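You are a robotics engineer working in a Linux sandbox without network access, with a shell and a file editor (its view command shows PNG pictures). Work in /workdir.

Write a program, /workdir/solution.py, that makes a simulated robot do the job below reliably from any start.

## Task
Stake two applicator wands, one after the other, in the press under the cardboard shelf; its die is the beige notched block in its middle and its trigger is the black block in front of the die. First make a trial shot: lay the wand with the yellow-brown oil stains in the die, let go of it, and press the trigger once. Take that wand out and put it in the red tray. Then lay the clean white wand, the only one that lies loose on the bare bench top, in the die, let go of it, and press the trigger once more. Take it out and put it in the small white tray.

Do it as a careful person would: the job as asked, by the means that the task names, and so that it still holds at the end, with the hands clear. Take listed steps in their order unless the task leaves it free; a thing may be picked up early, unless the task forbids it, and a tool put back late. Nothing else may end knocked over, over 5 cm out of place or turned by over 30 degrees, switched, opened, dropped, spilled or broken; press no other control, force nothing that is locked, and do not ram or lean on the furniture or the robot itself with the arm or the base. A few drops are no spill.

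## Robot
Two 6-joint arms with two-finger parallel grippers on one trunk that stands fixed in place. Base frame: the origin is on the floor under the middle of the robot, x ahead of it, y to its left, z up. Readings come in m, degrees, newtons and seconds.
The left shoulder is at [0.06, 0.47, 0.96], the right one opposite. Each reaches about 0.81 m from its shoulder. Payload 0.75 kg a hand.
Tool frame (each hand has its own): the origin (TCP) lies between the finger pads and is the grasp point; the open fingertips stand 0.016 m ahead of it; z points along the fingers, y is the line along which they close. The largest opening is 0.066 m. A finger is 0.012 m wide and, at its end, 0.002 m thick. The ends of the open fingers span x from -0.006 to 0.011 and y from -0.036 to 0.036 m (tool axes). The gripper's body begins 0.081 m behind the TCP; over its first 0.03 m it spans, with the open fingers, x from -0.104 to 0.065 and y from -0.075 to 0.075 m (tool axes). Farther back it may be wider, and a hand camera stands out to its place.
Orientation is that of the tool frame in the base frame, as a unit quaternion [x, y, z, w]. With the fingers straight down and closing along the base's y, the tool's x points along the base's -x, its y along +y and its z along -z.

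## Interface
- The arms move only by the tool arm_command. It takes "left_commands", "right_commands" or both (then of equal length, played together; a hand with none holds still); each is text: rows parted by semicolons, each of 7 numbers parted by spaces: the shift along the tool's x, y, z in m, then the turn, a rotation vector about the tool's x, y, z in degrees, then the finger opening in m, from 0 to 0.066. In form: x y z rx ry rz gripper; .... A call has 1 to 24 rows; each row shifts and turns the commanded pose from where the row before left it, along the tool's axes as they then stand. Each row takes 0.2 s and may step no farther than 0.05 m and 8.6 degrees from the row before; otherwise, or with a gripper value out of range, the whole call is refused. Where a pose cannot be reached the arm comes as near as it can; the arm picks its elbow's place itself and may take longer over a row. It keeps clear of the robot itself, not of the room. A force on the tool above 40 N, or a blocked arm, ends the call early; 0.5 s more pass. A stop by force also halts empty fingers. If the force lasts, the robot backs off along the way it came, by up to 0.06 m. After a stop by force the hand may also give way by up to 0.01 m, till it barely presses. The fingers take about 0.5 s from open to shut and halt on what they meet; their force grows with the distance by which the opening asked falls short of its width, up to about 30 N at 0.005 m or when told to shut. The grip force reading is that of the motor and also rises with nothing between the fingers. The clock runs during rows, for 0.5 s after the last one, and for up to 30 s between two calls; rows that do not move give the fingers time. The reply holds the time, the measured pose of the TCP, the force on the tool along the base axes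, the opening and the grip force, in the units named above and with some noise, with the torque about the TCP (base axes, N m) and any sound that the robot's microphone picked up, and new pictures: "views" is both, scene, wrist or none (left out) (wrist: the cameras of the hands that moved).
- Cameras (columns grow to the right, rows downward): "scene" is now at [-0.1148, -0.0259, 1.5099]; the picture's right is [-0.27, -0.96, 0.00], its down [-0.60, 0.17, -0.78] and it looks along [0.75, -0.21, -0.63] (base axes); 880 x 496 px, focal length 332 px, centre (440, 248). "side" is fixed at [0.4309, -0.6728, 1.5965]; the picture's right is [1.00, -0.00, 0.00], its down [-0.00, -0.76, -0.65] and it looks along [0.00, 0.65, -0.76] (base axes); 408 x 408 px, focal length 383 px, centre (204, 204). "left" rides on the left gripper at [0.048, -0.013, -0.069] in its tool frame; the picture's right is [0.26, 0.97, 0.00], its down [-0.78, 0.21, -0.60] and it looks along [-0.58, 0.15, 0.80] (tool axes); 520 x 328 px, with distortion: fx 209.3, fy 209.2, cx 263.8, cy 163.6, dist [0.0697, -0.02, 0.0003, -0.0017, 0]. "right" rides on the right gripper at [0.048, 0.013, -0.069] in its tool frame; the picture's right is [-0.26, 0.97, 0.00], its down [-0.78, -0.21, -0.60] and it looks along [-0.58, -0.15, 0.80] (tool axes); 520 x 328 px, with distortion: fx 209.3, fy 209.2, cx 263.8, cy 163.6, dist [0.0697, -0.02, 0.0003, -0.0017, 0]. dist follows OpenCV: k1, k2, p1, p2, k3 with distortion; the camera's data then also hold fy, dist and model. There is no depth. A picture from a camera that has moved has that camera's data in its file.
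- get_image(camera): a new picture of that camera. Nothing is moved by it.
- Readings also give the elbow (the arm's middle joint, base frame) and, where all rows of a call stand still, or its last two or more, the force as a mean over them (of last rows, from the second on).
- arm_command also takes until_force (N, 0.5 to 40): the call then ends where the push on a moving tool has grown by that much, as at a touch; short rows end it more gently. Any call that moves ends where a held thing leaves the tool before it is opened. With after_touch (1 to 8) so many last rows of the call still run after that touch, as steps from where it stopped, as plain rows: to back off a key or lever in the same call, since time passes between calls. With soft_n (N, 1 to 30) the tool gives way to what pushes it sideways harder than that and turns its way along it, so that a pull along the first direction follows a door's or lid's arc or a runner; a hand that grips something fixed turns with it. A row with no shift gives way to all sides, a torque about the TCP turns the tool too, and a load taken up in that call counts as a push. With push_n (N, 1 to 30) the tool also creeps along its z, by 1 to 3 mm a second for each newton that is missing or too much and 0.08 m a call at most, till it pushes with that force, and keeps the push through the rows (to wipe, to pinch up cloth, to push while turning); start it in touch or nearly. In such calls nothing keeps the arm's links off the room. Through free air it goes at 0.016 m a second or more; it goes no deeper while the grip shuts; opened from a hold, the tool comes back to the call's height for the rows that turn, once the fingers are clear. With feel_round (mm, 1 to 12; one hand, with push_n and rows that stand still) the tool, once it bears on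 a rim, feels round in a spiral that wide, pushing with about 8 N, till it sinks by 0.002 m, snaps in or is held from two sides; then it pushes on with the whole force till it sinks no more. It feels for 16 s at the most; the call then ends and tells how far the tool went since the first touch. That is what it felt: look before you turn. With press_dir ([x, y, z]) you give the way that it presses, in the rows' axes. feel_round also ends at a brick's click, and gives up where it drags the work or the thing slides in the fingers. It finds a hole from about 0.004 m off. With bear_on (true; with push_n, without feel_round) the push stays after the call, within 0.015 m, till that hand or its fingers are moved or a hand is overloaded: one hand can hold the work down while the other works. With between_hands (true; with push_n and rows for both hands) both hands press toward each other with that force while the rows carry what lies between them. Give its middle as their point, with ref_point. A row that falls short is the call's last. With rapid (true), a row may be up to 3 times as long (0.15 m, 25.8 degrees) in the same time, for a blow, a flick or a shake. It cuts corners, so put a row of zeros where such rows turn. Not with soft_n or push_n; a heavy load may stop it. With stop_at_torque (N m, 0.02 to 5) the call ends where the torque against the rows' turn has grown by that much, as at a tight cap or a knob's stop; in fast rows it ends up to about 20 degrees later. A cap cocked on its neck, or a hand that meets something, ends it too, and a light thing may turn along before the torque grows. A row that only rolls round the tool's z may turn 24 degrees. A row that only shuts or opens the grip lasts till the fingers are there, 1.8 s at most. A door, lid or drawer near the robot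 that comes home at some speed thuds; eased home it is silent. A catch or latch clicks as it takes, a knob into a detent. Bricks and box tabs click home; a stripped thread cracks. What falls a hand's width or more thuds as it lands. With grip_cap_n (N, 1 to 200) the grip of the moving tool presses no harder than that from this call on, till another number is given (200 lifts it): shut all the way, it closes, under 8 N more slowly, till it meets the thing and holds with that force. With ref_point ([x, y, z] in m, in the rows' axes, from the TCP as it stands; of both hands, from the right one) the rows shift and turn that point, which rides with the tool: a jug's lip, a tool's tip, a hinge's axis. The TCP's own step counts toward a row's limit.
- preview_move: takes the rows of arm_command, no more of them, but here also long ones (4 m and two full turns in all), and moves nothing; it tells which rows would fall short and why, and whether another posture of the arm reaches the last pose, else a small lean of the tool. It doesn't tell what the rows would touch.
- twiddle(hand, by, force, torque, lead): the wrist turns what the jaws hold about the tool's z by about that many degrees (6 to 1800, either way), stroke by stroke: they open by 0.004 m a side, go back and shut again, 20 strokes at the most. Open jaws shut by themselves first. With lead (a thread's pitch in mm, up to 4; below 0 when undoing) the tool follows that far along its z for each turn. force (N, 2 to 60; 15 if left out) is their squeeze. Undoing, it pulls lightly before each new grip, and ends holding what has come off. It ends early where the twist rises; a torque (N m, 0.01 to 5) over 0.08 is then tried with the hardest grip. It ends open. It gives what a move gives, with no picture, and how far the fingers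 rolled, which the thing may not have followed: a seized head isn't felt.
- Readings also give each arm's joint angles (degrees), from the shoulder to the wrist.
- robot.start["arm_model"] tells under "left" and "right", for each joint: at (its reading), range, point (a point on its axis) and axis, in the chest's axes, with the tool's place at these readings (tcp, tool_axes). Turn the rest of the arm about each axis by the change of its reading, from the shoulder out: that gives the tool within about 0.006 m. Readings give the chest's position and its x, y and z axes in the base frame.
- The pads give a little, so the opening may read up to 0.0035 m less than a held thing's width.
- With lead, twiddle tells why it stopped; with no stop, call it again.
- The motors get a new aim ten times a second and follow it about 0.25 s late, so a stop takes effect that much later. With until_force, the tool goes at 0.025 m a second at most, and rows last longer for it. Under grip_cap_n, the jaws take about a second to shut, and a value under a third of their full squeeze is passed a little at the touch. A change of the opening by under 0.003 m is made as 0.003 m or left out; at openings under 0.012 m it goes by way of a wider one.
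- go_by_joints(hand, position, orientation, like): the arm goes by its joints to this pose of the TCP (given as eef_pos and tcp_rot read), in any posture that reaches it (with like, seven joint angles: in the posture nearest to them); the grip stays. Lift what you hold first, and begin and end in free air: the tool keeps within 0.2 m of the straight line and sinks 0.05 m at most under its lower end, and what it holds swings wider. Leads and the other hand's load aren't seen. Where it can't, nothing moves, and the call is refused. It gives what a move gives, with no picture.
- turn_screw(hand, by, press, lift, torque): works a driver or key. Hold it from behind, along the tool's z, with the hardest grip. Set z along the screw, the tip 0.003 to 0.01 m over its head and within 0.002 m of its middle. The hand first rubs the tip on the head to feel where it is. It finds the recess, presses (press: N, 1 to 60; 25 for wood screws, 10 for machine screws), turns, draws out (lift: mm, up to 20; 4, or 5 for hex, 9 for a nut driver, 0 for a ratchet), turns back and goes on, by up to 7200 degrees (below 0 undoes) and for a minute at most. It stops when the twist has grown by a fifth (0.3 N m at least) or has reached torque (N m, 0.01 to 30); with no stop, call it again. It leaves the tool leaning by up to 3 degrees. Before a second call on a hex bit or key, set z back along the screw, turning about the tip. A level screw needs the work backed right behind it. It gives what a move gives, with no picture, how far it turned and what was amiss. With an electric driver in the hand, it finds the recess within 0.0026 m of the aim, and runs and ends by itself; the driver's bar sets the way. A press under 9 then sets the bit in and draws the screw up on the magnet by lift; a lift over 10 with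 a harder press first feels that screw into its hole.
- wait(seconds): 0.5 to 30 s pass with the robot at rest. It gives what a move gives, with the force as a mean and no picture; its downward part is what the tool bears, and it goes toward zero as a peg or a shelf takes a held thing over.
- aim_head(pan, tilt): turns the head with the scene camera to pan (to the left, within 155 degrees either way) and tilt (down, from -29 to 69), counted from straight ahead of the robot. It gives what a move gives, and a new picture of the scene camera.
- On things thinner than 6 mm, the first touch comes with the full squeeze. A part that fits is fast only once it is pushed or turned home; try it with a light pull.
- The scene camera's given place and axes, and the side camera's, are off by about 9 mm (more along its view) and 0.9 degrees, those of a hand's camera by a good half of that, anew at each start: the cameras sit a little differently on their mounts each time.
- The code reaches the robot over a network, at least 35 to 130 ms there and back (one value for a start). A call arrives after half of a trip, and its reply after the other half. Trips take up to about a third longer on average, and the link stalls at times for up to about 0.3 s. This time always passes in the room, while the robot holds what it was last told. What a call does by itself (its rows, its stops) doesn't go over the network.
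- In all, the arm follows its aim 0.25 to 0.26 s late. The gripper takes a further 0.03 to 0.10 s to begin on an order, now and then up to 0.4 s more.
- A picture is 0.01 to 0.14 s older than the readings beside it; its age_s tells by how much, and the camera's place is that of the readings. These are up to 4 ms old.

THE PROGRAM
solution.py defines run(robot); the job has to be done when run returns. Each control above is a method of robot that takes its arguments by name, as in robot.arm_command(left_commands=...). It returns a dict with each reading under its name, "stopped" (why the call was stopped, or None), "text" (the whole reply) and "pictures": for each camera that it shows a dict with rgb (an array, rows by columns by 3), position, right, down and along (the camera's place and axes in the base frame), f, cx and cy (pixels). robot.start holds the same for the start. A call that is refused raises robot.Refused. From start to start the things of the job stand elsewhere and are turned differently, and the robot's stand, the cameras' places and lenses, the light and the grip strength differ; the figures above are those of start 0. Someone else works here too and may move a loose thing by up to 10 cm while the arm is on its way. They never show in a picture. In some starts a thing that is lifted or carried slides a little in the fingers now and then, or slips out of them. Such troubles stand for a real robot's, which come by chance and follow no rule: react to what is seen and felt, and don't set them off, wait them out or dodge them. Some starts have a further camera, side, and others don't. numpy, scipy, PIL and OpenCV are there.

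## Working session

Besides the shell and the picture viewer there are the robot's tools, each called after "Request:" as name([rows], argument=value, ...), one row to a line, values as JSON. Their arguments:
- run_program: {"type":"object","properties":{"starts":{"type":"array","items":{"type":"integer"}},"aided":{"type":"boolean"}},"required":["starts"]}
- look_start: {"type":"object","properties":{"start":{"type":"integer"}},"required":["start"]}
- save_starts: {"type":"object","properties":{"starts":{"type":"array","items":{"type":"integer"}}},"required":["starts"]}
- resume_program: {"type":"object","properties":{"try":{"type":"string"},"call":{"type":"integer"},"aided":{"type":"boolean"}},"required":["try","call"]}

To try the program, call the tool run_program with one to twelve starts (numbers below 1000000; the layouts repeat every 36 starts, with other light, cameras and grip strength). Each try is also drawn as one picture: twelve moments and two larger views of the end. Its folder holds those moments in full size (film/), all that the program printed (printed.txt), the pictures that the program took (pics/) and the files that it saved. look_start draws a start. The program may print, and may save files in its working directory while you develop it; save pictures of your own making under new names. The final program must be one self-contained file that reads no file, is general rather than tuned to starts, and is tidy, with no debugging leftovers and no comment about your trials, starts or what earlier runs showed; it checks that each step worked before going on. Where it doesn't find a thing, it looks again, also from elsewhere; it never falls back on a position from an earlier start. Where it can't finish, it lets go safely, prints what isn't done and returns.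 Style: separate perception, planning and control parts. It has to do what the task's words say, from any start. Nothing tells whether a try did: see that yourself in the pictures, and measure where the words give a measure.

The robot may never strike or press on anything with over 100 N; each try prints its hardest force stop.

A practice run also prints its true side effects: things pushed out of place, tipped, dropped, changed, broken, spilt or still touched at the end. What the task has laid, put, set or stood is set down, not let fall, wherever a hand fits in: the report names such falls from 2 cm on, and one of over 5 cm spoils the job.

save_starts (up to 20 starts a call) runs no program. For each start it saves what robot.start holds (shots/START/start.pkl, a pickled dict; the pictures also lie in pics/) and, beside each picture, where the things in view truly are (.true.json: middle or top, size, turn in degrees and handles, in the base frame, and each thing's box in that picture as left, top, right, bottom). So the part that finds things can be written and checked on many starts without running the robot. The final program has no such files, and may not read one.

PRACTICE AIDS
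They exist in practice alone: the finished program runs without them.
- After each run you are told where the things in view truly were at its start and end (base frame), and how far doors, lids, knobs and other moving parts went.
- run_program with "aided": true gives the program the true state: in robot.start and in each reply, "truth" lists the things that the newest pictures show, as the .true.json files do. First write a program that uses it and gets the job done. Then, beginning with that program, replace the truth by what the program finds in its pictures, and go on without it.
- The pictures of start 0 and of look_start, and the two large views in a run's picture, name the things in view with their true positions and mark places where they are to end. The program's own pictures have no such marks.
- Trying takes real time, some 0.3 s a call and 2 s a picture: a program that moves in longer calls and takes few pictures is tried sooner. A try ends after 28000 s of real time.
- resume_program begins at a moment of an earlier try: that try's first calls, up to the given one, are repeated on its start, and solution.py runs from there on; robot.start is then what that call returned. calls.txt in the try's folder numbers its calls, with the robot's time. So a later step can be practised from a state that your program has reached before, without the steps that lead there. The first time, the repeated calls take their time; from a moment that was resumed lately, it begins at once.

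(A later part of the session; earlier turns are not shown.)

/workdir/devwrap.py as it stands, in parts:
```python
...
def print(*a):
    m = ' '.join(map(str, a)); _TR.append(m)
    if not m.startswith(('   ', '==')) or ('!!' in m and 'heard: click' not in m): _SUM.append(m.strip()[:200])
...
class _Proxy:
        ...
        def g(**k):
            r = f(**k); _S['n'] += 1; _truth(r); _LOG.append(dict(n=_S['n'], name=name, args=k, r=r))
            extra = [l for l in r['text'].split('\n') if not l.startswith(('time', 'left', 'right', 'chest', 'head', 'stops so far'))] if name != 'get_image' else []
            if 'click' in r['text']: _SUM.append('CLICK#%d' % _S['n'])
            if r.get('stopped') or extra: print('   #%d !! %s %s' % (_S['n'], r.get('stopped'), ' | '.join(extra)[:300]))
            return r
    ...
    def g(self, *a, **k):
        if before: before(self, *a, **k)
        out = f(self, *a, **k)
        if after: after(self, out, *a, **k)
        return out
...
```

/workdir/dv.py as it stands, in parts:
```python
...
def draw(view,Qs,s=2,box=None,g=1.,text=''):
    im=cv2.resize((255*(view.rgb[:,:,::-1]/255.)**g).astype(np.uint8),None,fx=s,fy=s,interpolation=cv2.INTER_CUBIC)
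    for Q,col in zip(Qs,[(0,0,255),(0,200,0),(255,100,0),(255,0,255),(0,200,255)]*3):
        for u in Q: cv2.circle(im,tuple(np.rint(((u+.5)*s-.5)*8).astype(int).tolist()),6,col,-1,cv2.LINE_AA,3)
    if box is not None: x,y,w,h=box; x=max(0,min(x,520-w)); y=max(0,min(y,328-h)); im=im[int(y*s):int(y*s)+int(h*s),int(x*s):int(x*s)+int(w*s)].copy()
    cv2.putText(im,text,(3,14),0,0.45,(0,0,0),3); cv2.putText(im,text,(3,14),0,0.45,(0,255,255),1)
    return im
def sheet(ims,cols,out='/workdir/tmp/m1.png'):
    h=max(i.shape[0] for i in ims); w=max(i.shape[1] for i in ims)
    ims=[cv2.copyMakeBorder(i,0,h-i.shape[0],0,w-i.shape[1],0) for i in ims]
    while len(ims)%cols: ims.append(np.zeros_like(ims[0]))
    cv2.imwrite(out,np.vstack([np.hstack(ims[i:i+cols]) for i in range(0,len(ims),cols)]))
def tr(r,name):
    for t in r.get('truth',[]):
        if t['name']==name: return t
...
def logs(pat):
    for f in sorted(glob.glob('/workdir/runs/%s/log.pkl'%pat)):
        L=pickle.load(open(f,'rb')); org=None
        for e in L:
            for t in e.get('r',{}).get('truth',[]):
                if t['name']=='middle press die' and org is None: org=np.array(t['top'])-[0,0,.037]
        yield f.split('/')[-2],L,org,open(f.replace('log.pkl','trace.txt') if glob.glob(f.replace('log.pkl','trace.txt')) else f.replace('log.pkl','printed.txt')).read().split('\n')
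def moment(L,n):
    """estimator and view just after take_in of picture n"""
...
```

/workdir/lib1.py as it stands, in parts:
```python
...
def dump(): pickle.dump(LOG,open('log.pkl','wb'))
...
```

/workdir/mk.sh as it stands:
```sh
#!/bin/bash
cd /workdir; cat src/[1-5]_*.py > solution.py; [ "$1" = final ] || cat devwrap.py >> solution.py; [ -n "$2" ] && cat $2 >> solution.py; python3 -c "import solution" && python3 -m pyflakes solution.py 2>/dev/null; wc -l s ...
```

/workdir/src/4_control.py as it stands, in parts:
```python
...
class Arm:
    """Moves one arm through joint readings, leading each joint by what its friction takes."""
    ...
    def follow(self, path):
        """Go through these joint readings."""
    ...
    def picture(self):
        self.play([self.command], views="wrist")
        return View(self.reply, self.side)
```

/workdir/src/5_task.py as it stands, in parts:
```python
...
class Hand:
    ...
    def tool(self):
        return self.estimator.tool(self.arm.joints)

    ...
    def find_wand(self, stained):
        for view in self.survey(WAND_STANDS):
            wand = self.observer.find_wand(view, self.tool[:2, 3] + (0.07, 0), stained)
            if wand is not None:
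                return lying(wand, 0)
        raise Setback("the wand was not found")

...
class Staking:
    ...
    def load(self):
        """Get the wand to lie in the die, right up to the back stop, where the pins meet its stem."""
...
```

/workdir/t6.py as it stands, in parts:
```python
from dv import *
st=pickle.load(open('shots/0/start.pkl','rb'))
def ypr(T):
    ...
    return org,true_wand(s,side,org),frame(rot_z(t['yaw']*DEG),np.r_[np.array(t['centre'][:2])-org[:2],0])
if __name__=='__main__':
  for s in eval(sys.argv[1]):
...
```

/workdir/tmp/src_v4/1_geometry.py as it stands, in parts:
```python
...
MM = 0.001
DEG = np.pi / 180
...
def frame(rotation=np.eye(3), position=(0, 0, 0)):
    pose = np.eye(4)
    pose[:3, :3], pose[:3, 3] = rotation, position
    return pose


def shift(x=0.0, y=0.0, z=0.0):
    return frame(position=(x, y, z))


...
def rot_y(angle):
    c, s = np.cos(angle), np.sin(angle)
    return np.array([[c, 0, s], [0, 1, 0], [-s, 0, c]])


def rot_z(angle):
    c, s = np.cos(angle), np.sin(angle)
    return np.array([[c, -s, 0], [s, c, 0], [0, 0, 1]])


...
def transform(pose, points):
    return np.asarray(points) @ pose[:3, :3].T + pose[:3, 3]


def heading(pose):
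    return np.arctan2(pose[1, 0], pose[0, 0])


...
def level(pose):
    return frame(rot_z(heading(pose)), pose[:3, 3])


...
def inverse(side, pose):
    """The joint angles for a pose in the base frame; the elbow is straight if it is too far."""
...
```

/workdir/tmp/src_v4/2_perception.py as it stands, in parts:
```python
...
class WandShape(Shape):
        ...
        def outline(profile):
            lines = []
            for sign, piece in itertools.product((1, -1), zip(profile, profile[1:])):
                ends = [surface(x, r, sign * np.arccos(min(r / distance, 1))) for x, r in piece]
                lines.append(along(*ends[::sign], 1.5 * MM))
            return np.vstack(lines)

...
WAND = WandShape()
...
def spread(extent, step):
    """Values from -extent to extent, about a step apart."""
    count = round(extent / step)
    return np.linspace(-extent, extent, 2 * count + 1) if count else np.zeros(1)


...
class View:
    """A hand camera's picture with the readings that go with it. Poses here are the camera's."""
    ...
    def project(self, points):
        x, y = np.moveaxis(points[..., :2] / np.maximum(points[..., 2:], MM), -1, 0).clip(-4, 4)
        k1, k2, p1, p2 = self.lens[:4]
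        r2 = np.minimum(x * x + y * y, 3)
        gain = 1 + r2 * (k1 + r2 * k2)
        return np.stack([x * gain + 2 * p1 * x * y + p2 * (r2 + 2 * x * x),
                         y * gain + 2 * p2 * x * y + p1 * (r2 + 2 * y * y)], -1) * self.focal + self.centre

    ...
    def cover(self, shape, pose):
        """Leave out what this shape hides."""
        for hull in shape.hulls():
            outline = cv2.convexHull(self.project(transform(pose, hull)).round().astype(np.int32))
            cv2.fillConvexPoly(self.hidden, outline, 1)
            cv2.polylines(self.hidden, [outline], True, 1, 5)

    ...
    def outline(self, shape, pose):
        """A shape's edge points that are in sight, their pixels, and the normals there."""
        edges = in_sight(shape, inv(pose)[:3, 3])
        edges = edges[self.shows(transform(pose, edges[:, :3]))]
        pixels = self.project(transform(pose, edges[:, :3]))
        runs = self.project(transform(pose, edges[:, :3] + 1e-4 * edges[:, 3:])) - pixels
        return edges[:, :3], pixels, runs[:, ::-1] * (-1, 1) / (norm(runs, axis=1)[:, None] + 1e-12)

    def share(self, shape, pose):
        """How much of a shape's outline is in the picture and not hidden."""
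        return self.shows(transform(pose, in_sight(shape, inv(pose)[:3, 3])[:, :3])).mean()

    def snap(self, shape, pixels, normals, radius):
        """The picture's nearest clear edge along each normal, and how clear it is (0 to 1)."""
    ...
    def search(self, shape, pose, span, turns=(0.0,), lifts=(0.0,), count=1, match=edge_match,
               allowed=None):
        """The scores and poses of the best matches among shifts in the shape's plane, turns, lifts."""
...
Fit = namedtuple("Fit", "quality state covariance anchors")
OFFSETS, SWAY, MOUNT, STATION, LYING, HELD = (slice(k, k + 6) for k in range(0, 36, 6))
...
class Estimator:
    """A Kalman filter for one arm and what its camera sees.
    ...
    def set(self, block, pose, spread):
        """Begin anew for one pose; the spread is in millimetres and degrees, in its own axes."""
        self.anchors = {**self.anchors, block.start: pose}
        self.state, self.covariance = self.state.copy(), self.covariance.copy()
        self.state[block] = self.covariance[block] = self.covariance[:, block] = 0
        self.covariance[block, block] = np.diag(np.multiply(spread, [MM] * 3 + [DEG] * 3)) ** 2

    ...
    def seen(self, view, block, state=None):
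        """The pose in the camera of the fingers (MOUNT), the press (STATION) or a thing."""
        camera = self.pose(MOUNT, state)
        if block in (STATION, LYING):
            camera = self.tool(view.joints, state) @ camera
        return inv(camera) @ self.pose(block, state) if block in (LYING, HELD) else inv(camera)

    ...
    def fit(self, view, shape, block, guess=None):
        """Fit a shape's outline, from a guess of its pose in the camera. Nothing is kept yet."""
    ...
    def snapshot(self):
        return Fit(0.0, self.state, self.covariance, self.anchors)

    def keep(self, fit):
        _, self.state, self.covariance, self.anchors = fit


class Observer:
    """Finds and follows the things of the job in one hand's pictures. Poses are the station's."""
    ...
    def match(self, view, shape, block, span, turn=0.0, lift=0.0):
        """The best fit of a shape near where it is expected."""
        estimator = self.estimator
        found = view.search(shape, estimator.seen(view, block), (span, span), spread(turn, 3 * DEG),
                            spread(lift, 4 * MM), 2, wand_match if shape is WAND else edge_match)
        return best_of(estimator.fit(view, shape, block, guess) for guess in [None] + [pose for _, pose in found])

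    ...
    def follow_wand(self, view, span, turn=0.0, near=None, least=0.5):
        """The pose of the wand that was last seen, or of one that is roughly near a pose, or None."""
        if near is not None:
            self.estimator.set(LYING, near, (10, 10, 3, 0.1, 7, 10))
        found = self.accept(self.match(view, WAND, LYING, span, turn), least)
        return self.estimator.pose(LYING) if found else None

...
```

```bash
cd /workdir && cat > pw.py <<'EOF'
from dv import *
# pw.py run:n,n run:n  -> crops round the true wand, enlarged
ims=[]
for a in sys.argv[1:]:
    run,ns=a.split(':'); name,L,org,T=next(logs(run))
    for n in map(int,ns.split(',')):
        est,v,r=moment(L,n); t=tr(r,'oil-stained wand' if est.side=='right' else 'applicator wand')
        u=v.project(transform(est.seen(v,STATION),np.array(t['centre'])-org)); d=norm(transform(est.seen(v,STATION),np.array(t['centre'])-org))
        w=int(min(20/d,200)); im=draw(v,[],380/w,(int(u[0]-w/2),int(u[1]-w/2),w,w),text='%s #%d'%(run[-5:],n)); ims.append(im)
sheet(ims,4)
EOF
python3 pw.py 026_start30032:14,47,56 026_start30042:144,146,150,165,169
```

```text
(no output)
```

View /workdir/tmp/m1.png

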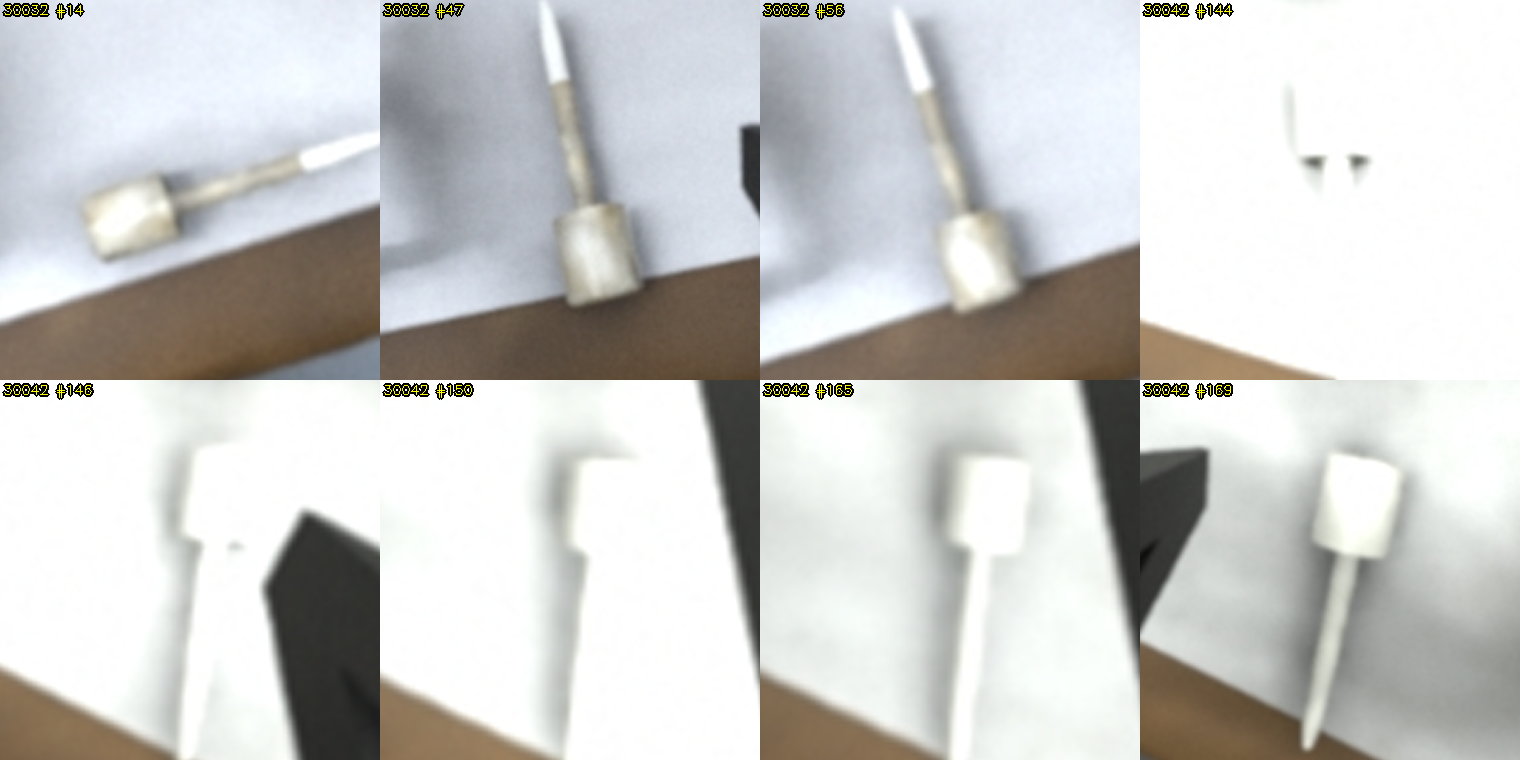

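```bash
cd /workdir && cat > t48.py <<'EOF'
from dv import *
name,L,org,T=next(logs(sys.argv[1])); side=sys.argv[2]; out=[]
for e in L:
    if 'r' in e and side in e['r'].get('pictures',{}):
        im=np.asarray(e['r']['pictures'][side]['rgb']).astype(float); g=im.mean(2)
        out.append('#%d t%.0f m%.0f s%.0f%%'%(e['n'],e['r']['time'],g.mean(),100*(g>250).mean()))
print(' | '.join(out))
EOF
python3 t48.py 026_start30042 left; python3 t48.py 026_start30038 left; python3 - <<'EOF'
import sys; sys.argv=['x']
from dv import *
name,L,org,T=next(logs('026_start30042'))
ims=[]
for n in (142,144,146,150,157,159,163,165,167):
    est,v,r=moment(L,n); ims.append(draw(v,[],1,text='#%d'%n))
sheet(ims,3)
print({k:v for k,v in r['pictures']['left'].items() if k!='rgb'})
EOF
```

```text
#0 t0 m109 s7% | #136 t260 m128 s14% | #138 t265 m113 s7% | #140 t268 m119 s8% | #142 t274 m154 s18% | #144 t278 m131 s20% | #146 t282 m125 s14% | #148 t288 m120 s12% | #150 t293 m150 s20% | #152 t300 m123 s13% | #154 t304 m109 s7% | #157 t313 m157 s23% | #159 t317 m128 s19% | #161 t322 m129 s17% | #163 t327 m125 s15% | #165 t332 m138 s12% | #167 t340 m120 s11% | #169 t344 m115 s8% | #172 t349 m130 s17% | #175 t353 m133 s12% | #179 t357 m144 s22% | #184 t364 m123 s16% | #199 t404 m135 s18% | #202 t409 m158 s24% | #204 t414 m130 s20% | #206 t418 m131 s18% | #208 t424 m115 s8% | #210 t430 m151 s21% | #212 t436 m124 s14% | #214 t441 m112 s8% | #217 t450 m148 s12% | #219 t455 m132 s21% | #221 t461 m124 s14% | #223 t467 m124 s15% | #225 t473 m144 s17% | #227 t480 m120 s12% | #229 t485 m116 s9% | #232 t493 m157 s23% | #234 t498 m124 s17% | #236 t502 m128 s16% | #238 t508 m109 s4% | #240 t514 m138 s11% | #242 t521 m116 s10% | #244 t526 m115 s9% | #247 t536 m152 s17% | #249 t540 m128 s19% | #251 t545 m128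 s16% | #253 t552 m114 s7% | #255 t558 m149 s20% | #257 t565 m123 s13% | #259 t570 m125 s11% | #262 t579 m149 s13% | #264 t584 m127 s19% | #266 t590 m122 s13% | #268 t596 m120 s13% | #270 t602 m140 s13% | #272 t609 m120 s12% | #274 t614 m104 s5% | #277 t623 m151 s15% | #279 t627 m125 s18% | #281 t632 m130 s17% | #283 t638 m123 s14% | #285 t644 m145 s17% | #287 t651 m118 s11% | #289 t656 m121 s10%
#0 t0 m76 s0% | #135 t232 m82 s0% | #137 t238 m82 s0% | #139 t242 m79 s0% | #141 t247 m104 s0% | #143 t252 m88 s0% | #145 t260 m82 s0% | #147 t262 m87 s0% | #150 t268 m86 s0% | #154 t272 m92 s0% | #157 t276 m93 s0% | #162 t283 m80 s0% | #177 t318 m93 s0% | #179 t322 m85 s0% | #182 t328 m91 s0% | #186 t332 m97 s0% | #189 t335 m96 s0% | #194 t342 m93 s0% | #196 t348 m78 s0% | #198 t350 m77 s0% | #201 t354 m83 s0% | #205 t358 m77 s0% | #211 t367 m75 s0% | #237 t411 m78 s0% | #240 t416 m85 s0% | #243 t420 m77 s0% | #246 t424 m76 s0% | #251 t431 m83 s0% | #254 t438 m88 s0% | #258 t458 m92 s0% | #267 t471 m99 s0% | #271 t489 m100 s0%
{'position': array([0.509, 0.362, 0.886]), 'right': array([ 0.457, -0.83 ,  0.322]), 'down': array([-0.877, -0.358,  0.321]), 'along': array([-0.151, -0.429, -0.891]), 'f': 209.3, 'cx': 263.8, 'cy': 163.6, 'fy': 209.2, 'dist': array([ 0.07 , -0.02 ,  0.   , -0.002,  0.   ]), 'model': 'radial', 'age_s': 0.038}
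```

View /workdir/tmp/m1.png

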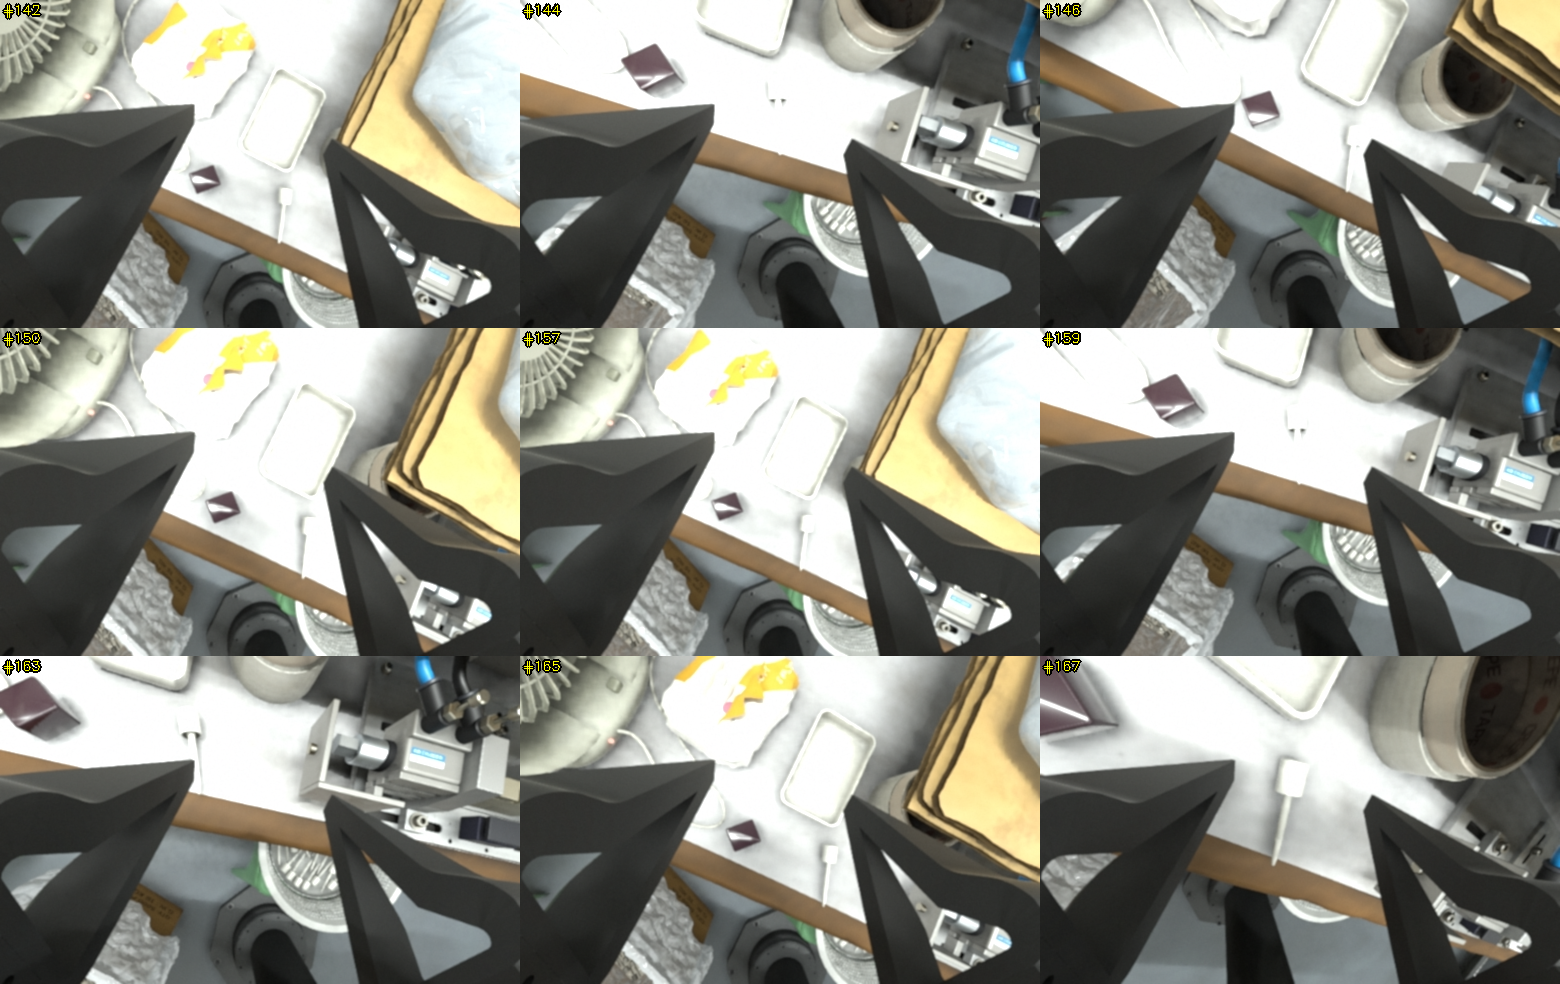

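```bash
cd /workdir && cat > t49.py <<'EOF'
from dv import *
import os
rows=[]
for f in sorted(glob.glob('runs/0[12]*/log.pkl')):
    L=pickle.load(open(f,'rb')); o=[f.split('/')[1][4:]]
    if 'r' not in L[0] or 'pictures' not in L[0]['r']: continue
    for side in ('left','right'):
        g=[np.asarray(e['r']['pictures'][side]['rgb']).mean(2) for e in L if 'r' in e and side in e['r'].get('pictures',{})]
        o+= [np.percentile(g[0],97), np.median([np.percentile(x,97) for x in g]), 100*max((x>250).mean() for x in g)]
    rows.append(o)
seen=set()
for o in sorted(rows,key=lambda o:-o[2]-o[3]):
    if o[0] in seen: continue
    seen.add(o[0]); print('%s L %.0f %.0f %.0f%% R %.0f %.0f %.0f%%'%(o[0][5:],*o[1:]),end=' | ')
print()
v=[]
for f in glob.glob('shots/*/start.pkl'):
    r=pickle.load(open(f,'rb')); v.append([np.asarray(r['pictures'][s]['rgb']).mean() for s in ('left','right','scene')])
v=np.array(v); print(len(v)); print(np.sort(v[:,0]).round().astype(int)); print(np.corrcoef(v.T))
EOF
python3 t49.py
```

```text
Traceback (most recent call last):
  File "/workdir/t49.py", line 9, in <module>
    o+= [np.percentile(g[0],97), np.median([np.percentile(x,97) for x in g]), 100*max((x>250).mean() for x in g)]
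                       ~^^^
IndexError: list index out of range
```

```bash
cd /workdir && python3 - <<'EOF'
import sys; sys.argv=['x']
from dv import *
name,L,org,T=next(logs('026_start30032'))
ims=[]
for n in (47,56):
    est,v,r=moment(L,n); t=tr(r,'oil-stained wand'); H=(t['yaw']-90)*DEG
    W=frame(rot_z(H),np.array(t['centre'])-.0165*np.array([np.cos(H),np.sin(H),0])-org)
    ob=Observer(est); est.set(LYING,W,(10,10,3,.1,7,10)); b=est.snapshot()
    f=est.fit(v,WAND,LYING); print(n,'fit from truth',f.quality)
    res=v.search(WAND,est.seen(v,LYING),(.025,.025),spread(18*DEG,3*DEG),(0.,),4,wand_match)
    cam=inv(est.seen(v,STATION))
    for s,p in res: P=cam@p; print('  ',round(float(s),2),(P[:3,3]*1000).round(),round(heading(P)/DEG),round(est.fit(v,WAND,LYING,p).quality,2))
    est.keep(f); pose=est.seen(v,LYING); pts,px,nm=v.outline(WAND,pose); sp,cl=v.snap(WAND,px,nm,1.5)
    u=v.project(transform(pose,[.025,0,0])); w=130
    ims.append(draw(v,[px,sp[cl>.5]],6,(int(u[0]-w/2),int(u[1]-w/2),w,w)))
    print(W[:3,3]*1000, [ (round(float(e['q']),2)) for e in L if e['n']==n and e['name']=='track'])
sheet(ims,2)
EOF
```

```text
47 fit from truth 0.9619204482401207
   0.21 [  -5. -289.    9.] -8 0.14
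   0.0 [ -52. -313.    9.] -17 0.04
[ -27.497 -287.288    9.   ] [0.99, 0.43]
56 fit from truth 0.9476673407099376
   0.3 [  -8. -288.    9.] -8 0.37
   0.11 [ -34. -300.    9.] 16 0.25
   0.0 [ -53. -313.    9.] -17 0.11
[ -27.497 -287.288    9.   ] [0.96, 0.49, 0.25, 0.29]
```

View /workdir/tmp/m1.png

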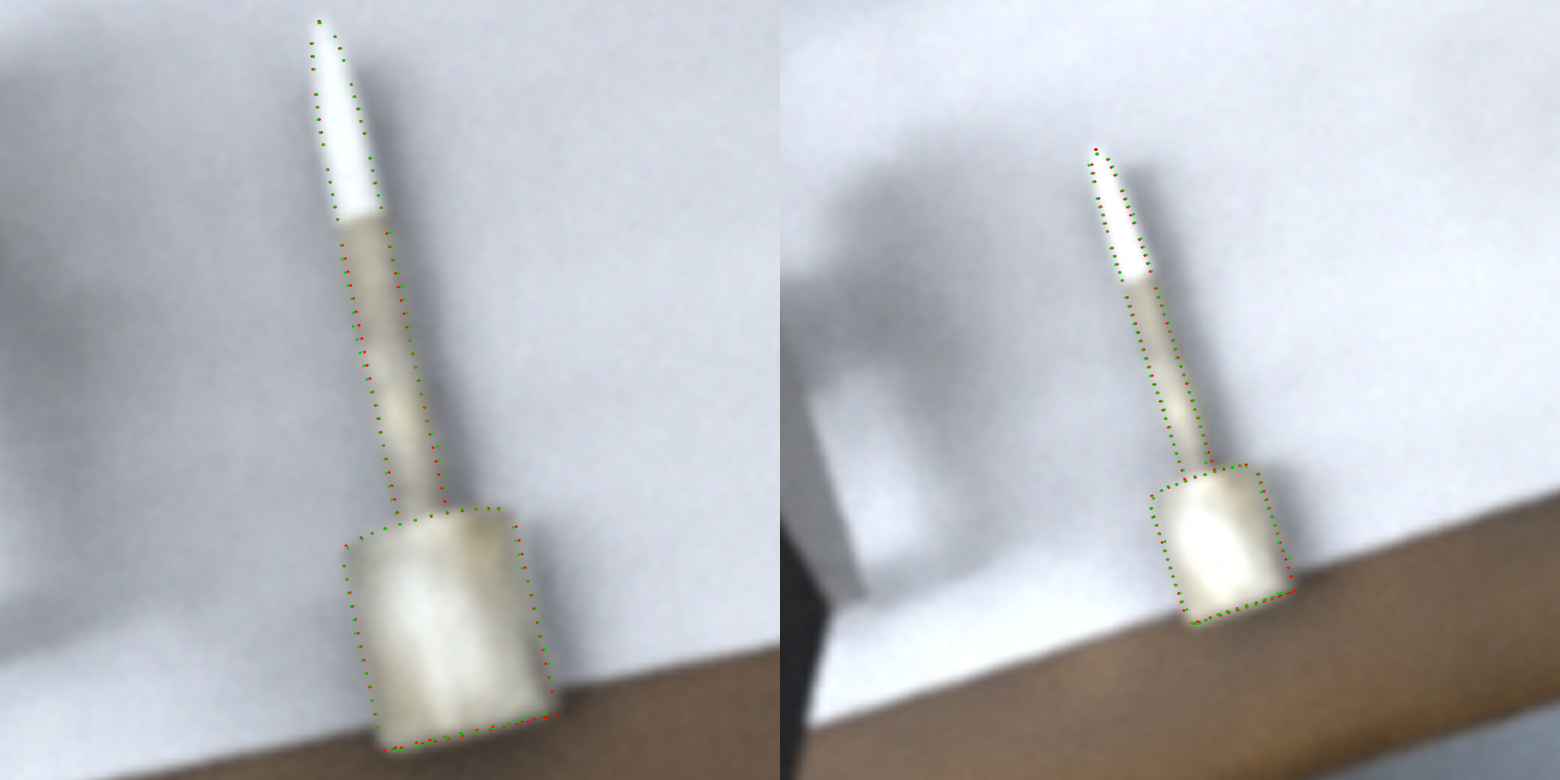

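```bash
cd /workdir && sed -i "s/        o+= \[np.percentile(g\[0\],97)/        g=g or [np.zeros(1)]\n        o+= [np.percentile(g[0],97)/" t49.py && python3 t49.py
```

```text
30042 L 254 255 24% R 188 192 2% | 20506 L 227 254 21% R 239 232 4% | 0 L 255 255 17% R 214 215 2% | 30058 L 243 254 14% R 205 220 2% | 5005 L 253 254 12% R 240 237 4% | 1 L 248 250 14% R 201 203 0% | 40 L 241 250 13% R 227 229 11% | 9009 L 233 244 14% R 243 240 23% | 30028 L 231 246 11% R 254 235 5% | 1001 L 253 248 6% R 229 230 3% | 4 L 252 241 12% R 255 255 22% | 67 L 237 243 9% R 212 204 0% | 49 L 252 242 7% R 224 226 2% | 7007 L 233 242 7% R 236 252 20% | 20102 L 236 239 8% R 218 228 5% | 30024 L 244 239 5% R 211 220 3% | 20011 L 252 240 4% R 231 246 23% | 30037 L 222 237 7% R 242 244 12% | 4004 L 201 237 6% R 220 223 2% | 2002 L 230 238 4% R 234 252 12% | 36 L 215 235 7% R 212 215 2% | 69 L 235 236 6% R 236 241 6% | 3 L 198 234 5% R 210 214 1% | 20405 L 204 234 4% R 229 237 5% | 2 L 195 233 5% R 194 192 1% | 64 L 214 232 5% R 205 210 1% | 41 L 232 229 4% R 245 252 9% | 6006 L 210 228 4% R 199 195 0% | 10010 L 201 228 3% R 215 210 1% | 30052 L 220 227 3% R 200 201 0% | 3003 L 233 226 2% R 254 255 16% | 20304 L 224 225 3% R 248 252 15% | 8008 L 217 223 3% R 214 224 3% | 30046 L 211 224 1% R 213 217 3% | 11 L 237 221 2% R 186 180 0% | 5 L 213 223 0% R 253 251 10% | 20203 L 206 217 3% R 237 232 4% | 47 L 191 217 2% R 205 206 1% | 30038 L 197 196 0% R 213 224 3% | 30032 L 186 186 0% R 244 238 9% | 30026 L 163 178 0% R 186 183 0% | 
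36
[ 68  72  73  78  78  78  79  80  80  80  81  82  83  85  85  85  85  86  87  87  88  89  89  89  90  90  95  98  99 103 105 109 110 111 113 116]
[[1.    0.466 0.348]
 [0.466 1.    0.43 ]
 [0.348 0.43  1.   ]]
```

```bash
cd /workdir && grep -n "#19[6-9]\|#20[0-9]" runs/026_start30042/trace.txt | cut -c1-150 | head -14; python3 pw.py 026_start30042:199,202,204,206,208,210,217,225
```

```text
252:   #198 travel(3) ([-26.9 312.4  60.2] y30 p40 r16) err [ 2.5 -2.4  3.8] rot 0.7 e98
253:   #199 lying q0.29 ([-25.8 331.2   8.6] h25.9 d-2.1) true [-13 341   8] err [ 2.1 -2.6  1.2] tilt 96 intool [-30.9  -3.3  51. ]
255:== left get_clear #199
256:== left find_tray #200
257:   #201 travel(1) ([ 40. 390. 200.] y15 p38 r0) err [ 0.2 -1.9  1.8] rot 0.6 e100
258:   #202 tray q0.59 ([116.1 363.2   0.1] h0.7 d0.1)
259:   #202 tray q0.22 ([ 11.8 279.4  -0.5] h-90.2 d0.0)
260:   #202 tray q0.26 ([ 11.3 256.2  -0.2] h89.7 d0.0)
261:   #202 tray q0.25 ([ 11.3 403.9  -0.5] h-89.9 d0.0)
262:   #202 tray q0.59 ([116.1 363.2   0.1] h0.7 d0.1)
263:== left find_wand #202
264:   #203 travel(1) ([-40. 310. 130.] y5 p35 r0) err [ 2.2 -2.9  2.7] rot 0.5 e114
265:   #204 lying q0.18 ([-55.4 360.9   8.9] h-97.3 d0.6) true [-13 341   8] err [-44.5   3.5   0.7] tilt 96 intool [-80.1 -57.5  93.4]
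266:   #205 travel(1) ([-30. 380. 150.] y15 p35 r0) err [ 1.9 -2.7  2.5] rot 0.7 e116
```

View /workdir/tmp/m1.png

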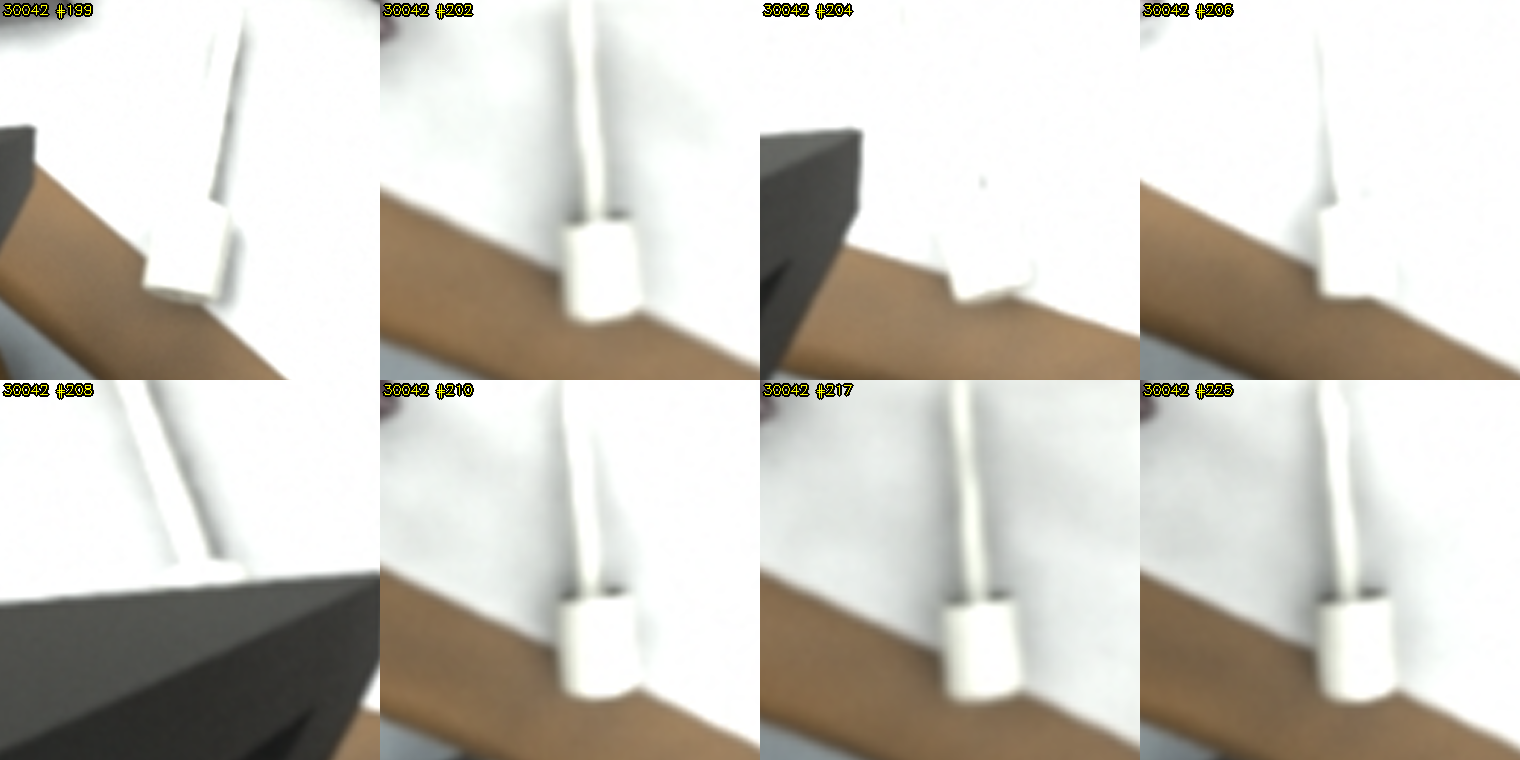

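```bash
cd /workdir && cat > exp20.py <<'EOF'

def run(robot):
    arm = Arm(robot, "left"); P0 = arm.command.copy(); ims = []
    def shot(tag):
        v = arm.picture(); im = v.rgb.astype(float); g = im.mean(2); lin = (im / 255) ** 2.2
        brown = (im[..., 0] > 1.35 * im[..., 2]) & (im[..., 0] > 70) & (im[..., 0] < 200) & (im[..., 1] > 1.1 * im[..., 2]); brown[:100] = False
        _b.print('%s t%.1f band %.0f mean %.0f lin %.3f sat %.0f%% fing %.0f' % (tag, arm.reply['time'], np.median(im[brown][:, 0]) if brown.any() else 0, g.mean(), lin.mean(), 100 * (g > 250).mean(), np.median(g[250:300, 20:80])))
        ims.append(v.rgb)
    for k in range(8): shot('same')
    for tag, P in (('up50', shift(z=.05) @ P0), ('up100', shift(z=.1) @ P0), ('up100 fwd40', shift(.04, 0, .1) @ P0), ('up30 fwd40', shift(.04, 0, .03) @ P0),
                   ('up30 pitch+15', shift(z=.03) @ P0 @ frame(rot_y(15 * DEG))), ('up30 pitch-20', shift(z=.03) @ P0 @ frame(rot_y(-20 * DEG))), ('up10 pitch-30', shift(z=.01) @ P0 @ frame(rot_y(-30 * DEG)))):
        arm.follow([inverse('left', P)]); shot(tag); shot(tag)
    ims = [ims[0], ims[1]] + ims[8::2]
    cv2.imwrite('sheet.png', np.vstack([np.hstack(ims[i:i + 3]) for i in (0, 3, 6)])[..., ::-1])
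EOF
./mk.sh dev exp20.py
```

```text
1613 solution.py
```

Request:
resume_program(try="026_start30042", call=199)

```text
start 30042: the program ran to its end; ended at 432 s after 29 calls; force stops 0; side effects: none; picture: runs/027_start30042/film.png
truly, at the start (base frame, m): oil-stained wand middle [0.465, -0.297, 0.759], turned 0.0 degrees; middle press die top [0.485, 0.007, 0.787], turned -90.0 degrees; middle press trigger middle [0.474, -0.005, 0.785], slid to -0.0 (shut 0.0, open 0.003); reject tray middle [0.569, -0.415, 0.767], turned -70.0 degrees; applicator wand middle [0.495, 0.316, 0.759], turned -71.0 degrees; weighing tray middle [0.6, 0.372, 0.76], turned -179.0 degrees; flocked tip middle [0.461, 0.305, 0.759], turned -71.0 degrees; staking pin middle [0.511, 0.061, 0.796], slid to -0.0 (shut 0.0, open 0.006); masking tape roll middle [0.604, 0.258, 0.803], turned -20.0 degrees; wide tape roll middle [0.603, 0.256, 0.772], turned -70.0 degrees; wand stem middle [0.696, 0.169, 0.905], turned 128.0 degrees; square bottle cap middle [0.485, 0.427, 0.763], turned -42.0 degrees; wand stem middle [0.708, 0.119, 0.905], turned 118.0 degrees; wand stem middle [0.694, 0.145, 0.905], turned -72.0 degrees; staking pin middle [0.511, -0.072, 0.796], slid to -0.0 (shut 0.0, open 0.006); wand stem middle [0.696, 0.052, 0.905], turned 146.0 degrees
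truly, at the end (base frame, m): oil-stained wand middle [0.577, -0.411, 0.762], turned 68.0 degrees; middle press die top [0.485, 0.007, 0.787], turned -90.0 degrees; middle press trigger middle [0.474, -0.005, 0.785], slid to -0.0 (shut 0.0, open 0.003); reject tray middle [0.569, -0.415, 0.767], turned -70.0 degrees; applicator wand middle [0.472, 0.348, 0.758], turned 126.0 degrees; weighing tray middle [0.6, 0.372, 0.76], turned -179.0 degrees; flocked tip middle [0.502, 0.366, 0.754], turned 126.0 degrees; square bottle cap middle [0.485, 0.427, 0.763], turned -42.0 degrees; masking tape roll middle [0.604, 0.258, 0.803], turned -20.0 degrees; wide tape roll middle [0.603, 0.256, 0.772], turned -70.0 degrees; tissue pack middle [0.617, 0.502, 0.767], turned -8.0 degrees; staking pin middle [0.511, 0.061, 0.796], slid to -0.0 (shut 0.0, open 0.006); wand stem middle [0.696, 0.169, 0.905], turned 128.0 degrees; fan cord middle [0.646, 0.555, 0.768]; wand stem middle [0.694, 0.145, 0.905], turned -72.0 degrees; desk fan middle [0.542, 0.622, 0.82], turned -90.0 degrees
truly, parts that move: middle press trigger slides from 0 (shut) to 3 (open) mm: -0 at the start, -0 to 2.3 on the way, -0 at the end; staking pin slides from 0 (shut) to 6 (open) mm: -0 at the start, -0 to 4.9 on the way, -0 at the end; fan head turns from 0 (shut) to 45 (open) degrees: -0 at the start, -0 to -0 on the way, -0 at the end; fan rotor turns from 0 (shut) to 360 (open) degrees: 0 at the start, 0 to 0 on the way, 0 at the end
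same t405.2 band 103 mean 125 lin 0.313 sat 10% fing 35
same t406.1 band 108 mean 134 lin 0.356 sat 18% fing 39
same t406.9 band 101 mean 121 lin 0.293 sat 6% fing 33
same t407.8 band 106 mean 131 lin 0.342 sat 15% fing 38
same t408.6 band 105 mean 129 lin 0.332 sat 13% fing 36
same t409.5 band 105 mean 129 lin 0.332 sat 13% fing 37
same t410.3 band 100 mean 120 lin 0.289 sat 5% fing 33
same t411.2 band 98 mean 117 lin 0.275 sat 2% fing 32
up50 t413.2 band 107 mean 120 lin 0.298 sat 11% fing 37
up50 t414.1 band 115 mean 128 lin 0.334 sat 17% fing 41
up100 t416.2 band 113 mean 122 lin 0.304 sat 11% fing 40
up100 t417.0 band 107 mean 115 lin 0.276 sat 8% fing 37
up100 fwd40 t418.9 band 104 mean 124 lin 0.310 sat 7% fing 36
up100 fwd40 t419.8 band 104 mean 123 lin 0.308 sat 7% fing 35
up30 fwd40 t421.8 band 91 mean 116 lin 0.291 sat 10% fing 35
up30 fwd40 t422.7 band 94 mean 120 lin 0.310 sat 14% fing 37
up30 pitch+15 t424.7 band 111 mean 118 lin 0.279 sat 6% fing 45
up30 pitch+15 t425.6 band 127 mean 138 lin 0.370 sat 19% fing 57
up30 pitch-20 t428.3 band 106 mean 119 lin 0.292 sat 11% fing 31
up30 pitch-20 t429.1 band 105 mean 117 lin 0.287 sat 10% fing 30
up10 pitch-30 t431.2 band 96 mean 115 lin 0.289 sat 8% fing 28
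up10 pitch-30 t432.0 band 98 mean 117 lin 0.298 sat 10% fing 29
```

```bash
cd /workdir && ./mk.sh >/dev/null; python3 -c "
import cv2
im=cv2.imread('runs/027_start30042/sheet.png'); cv2.imwrite('tmp/m1.png',cv2.resize(im,None,fx=.8,fy=.8,interpolation=cv2.INTER_AREA))"
```

```text
(no output)
```

View /workdir/tmp/m1.png

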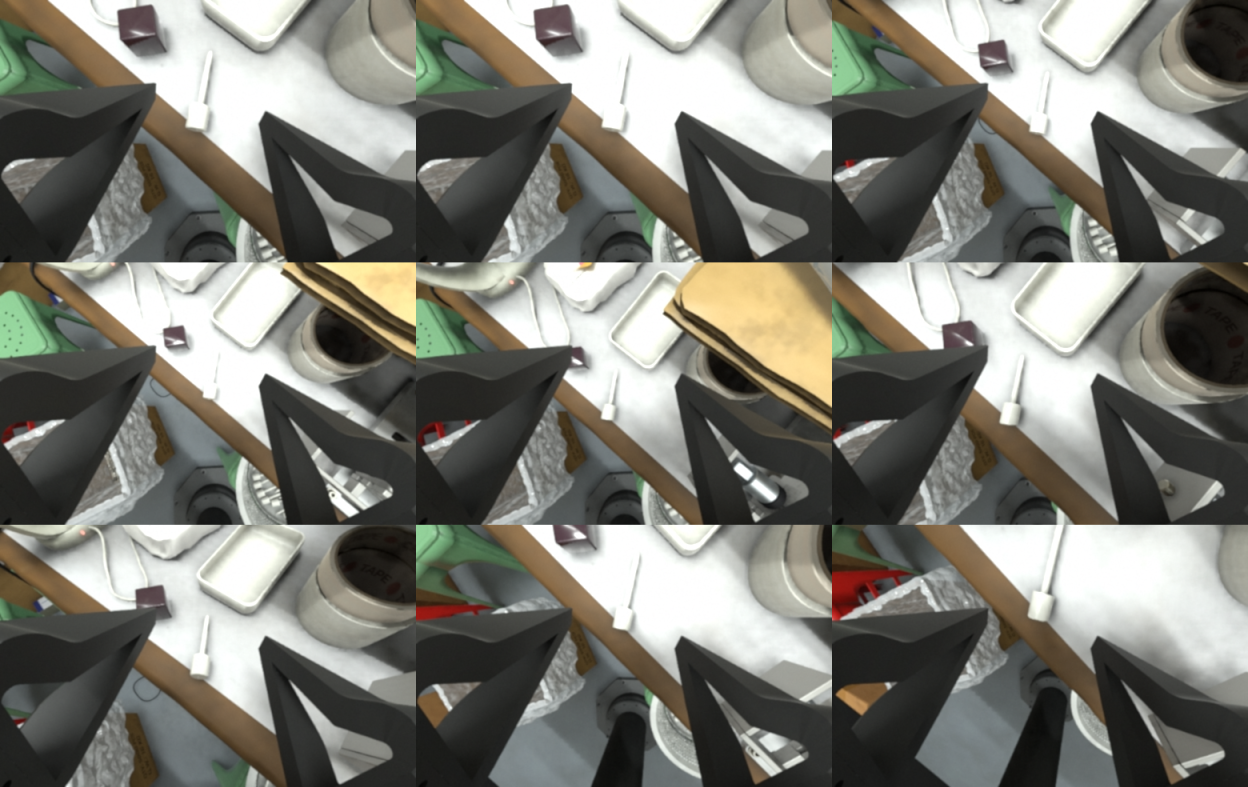

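```bash
cd /workdir && cat > mkset2.py <<'EOF'
from dv import *
out=[]
for name,L,org,T in logs('02[0-6]_*'):
    if org is None: continue
    for e in L:
        if 'r' not in e or e['n']==0 or not e['r'].get('pictures'): continue
        n=e['n']; now=[t for t in L if t['name']=='track' and t['n']==n]
        if not now or any(t['holding'] for t in now) or not any(t['shape']=='WandShape' for t in now): continue
        try: est,v,r=moment(L,n)
        except Exception: continue
        t=tr(r,'oil-stained wand' if est.side=='right' else 'applicator wand')
        if t is None or t['centre'][2]-org[2]>.02: continue
        H=(t['yaw']-90)*DEG; d=(t['tilt']-90)*DEG; W=frame(rot_z(H)@rot_y(d),np.array(t['centre'])-org)@shift(-.0165)
        b=est.snapshot(); est.set(LYING,W,(4,4,1,.1,1,2)); share=v.share(WAND,est.seen(v,LYING))
        f=Observer(est).match(v,WAND,LYING,.004); f0=est.fit(v,WAND,LYING); f=max(f,f0,key=lambda f:f.quality)
        if f.quality>.6 and share>.6: est.keep(f); ref=inv(est.seen(v,STATION))@est.seen(v,LYING); est.keep(b); ref=inv(est.seen(v,STATION))@Estimator.seen(type('E',(),{})() if 0 else est,v,STATION)@W if 0 else W
        est.keep(b)
        rr={k:r[k] for k in r if k in('pictures','left_tcp_rot','left_eef_pos','right_tcp_rot','right_eef_pos','left_opening','right_opening')}
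        out.append(dict(name=name,n=n,side=est.side,r=rr,snap=tuple(b),W=W,share=share,q=f.quality,tray=t['centre'][2]-org[2]>.0112,tool=est.tool(v.joints)))
pickle.dump(out,open('tmp/set2.pkl','wb')); print(len(out),sum(o['tray'] for o in out),np.percentile([o['q'] for o in out],[1,5,25,50]),np.percentile([o['share'] for o in out],[1,5,25,50]))
EOF
time python3 mkset2.py
cat > b2.py <<'EOF'
from dv import *
import multiprocessing as mp
cv2.setNumThreads(1)
S=pickle.load(open('tmp/set2.pkl','rb')); st=pickle.load(open('shots/0/start.pkl','rb'))
def prep(o,gain=1.):
    r=dict(o['r']); p=dict(r['pictures'][o['side']]); p['rgb']=np.clip(np.asarray(p['rgb'])*gain,0,255).astype(np.uint8); r['pictures']={o['side']:p}
    est=Estimator(o['side'],st); est.keep(Fit(*o['snap'])); v=View(r,o['side']); v.cover(v.fingers,est.seen(v,MOUNT)); return est,v
def judge(o,W):
    if W is None: return 0
    return 1 if norm((transform(W,[.0165,0,0])-transform(o['W'],[.0165,0,0]))[:2])<.010 and abs(np.angle(np.exp(1j*(heading(W)-heading(o['W'])))))<6*DEG else -1
def follow(a):
    i,gain=a; o=S[i]; est,v=prep(o,gain); rg=np.random.default_rng(i)
    near=shift(*rg.uniform(-.012,.012,2))@level(o['W'])@frame(rot_z(rg.uniform(-14,14)*DEG))
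    return judge(o,Observer(est).follow_wand(v,25*MM,18*DEG,near,.6))
def find(a):
    i,gain=a; o=S[i]; est,v=prep(o,gain)
    return judge(o,Observer(est).find_wand(v,o['tool'][:2,3]+(.07,0),o['side']=='right'))
def report(tag,f,I,gain):
    t=time.time()
    with mp.Pool(2) as p: R=np.array(p.map(f,[(i,gain) for i in I]))
    print(tag,'gain',gain,'n',len(I),'ok',(R==1).sum(),'miss',(R==0).sum(),'WRONG',(R==-1).sum(),'t%.0f'%(time.time()-t),' '.join('%s#%d%s'%(S[i]['name'][:3]+'_'+S[i]['name'][9:],S[i]['n'],'!'*int(r<0)) for i,r in sorted(zip(I,R),key=lambda x:x[1])[:14] if r<1),flush=True)
IF=[i for i,o in enumerate(S) if o['share']>.85 and o['tool'][2,3]>.05]
IW=[i for i,o in enumerate(S) if o['share']>.85 and o['tool'][2,3]>.11 and not o['tray'] and np.all(np.abs(o['W'][:2,3]-o['tool'][:2,3]-(.07,0))<(.11,.13))]
if __name__=='__main__':
    if len(sys.argv)>2: exec(open(sys.argv[2]).read())
    for g in eval(sys.argv[1]): report('follow',follow,IF,g); report('find',find,IW,g)
EOF
python3 b2.py "[1.0]"
```

```text
956 107 [0.    0.107 0.665 0.844] [0.    0.478 0.863 1.   ]
follow gain 1.0 n 453 ok 337 miss 94 WRONG 22 t38 020_40#40! 020_40#153! 020_40#155! 020_47#222! 020_64#168! 021_1001#232! 021_10010#39! 021_10010#41! 021_2002#113! 021_3003#234! 021_4004#153! 021_4004#155! 021_8008#43! 021_9009#159!
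find gain 1.0 n 105 ok 77 miss 28 WRONG 0 t101 026_30032#56 026_30032#60 026_30032#71 026_30032#75 026_30032#86 026_30032#90 026_30032#124 026_30032#128 026_30032#139 026_30032#143 026_30042#144 026_30042#146 026_30042#150 026_30042#159
real	1m54.079s
user	1m51.368s
sys	0m2.480s
```

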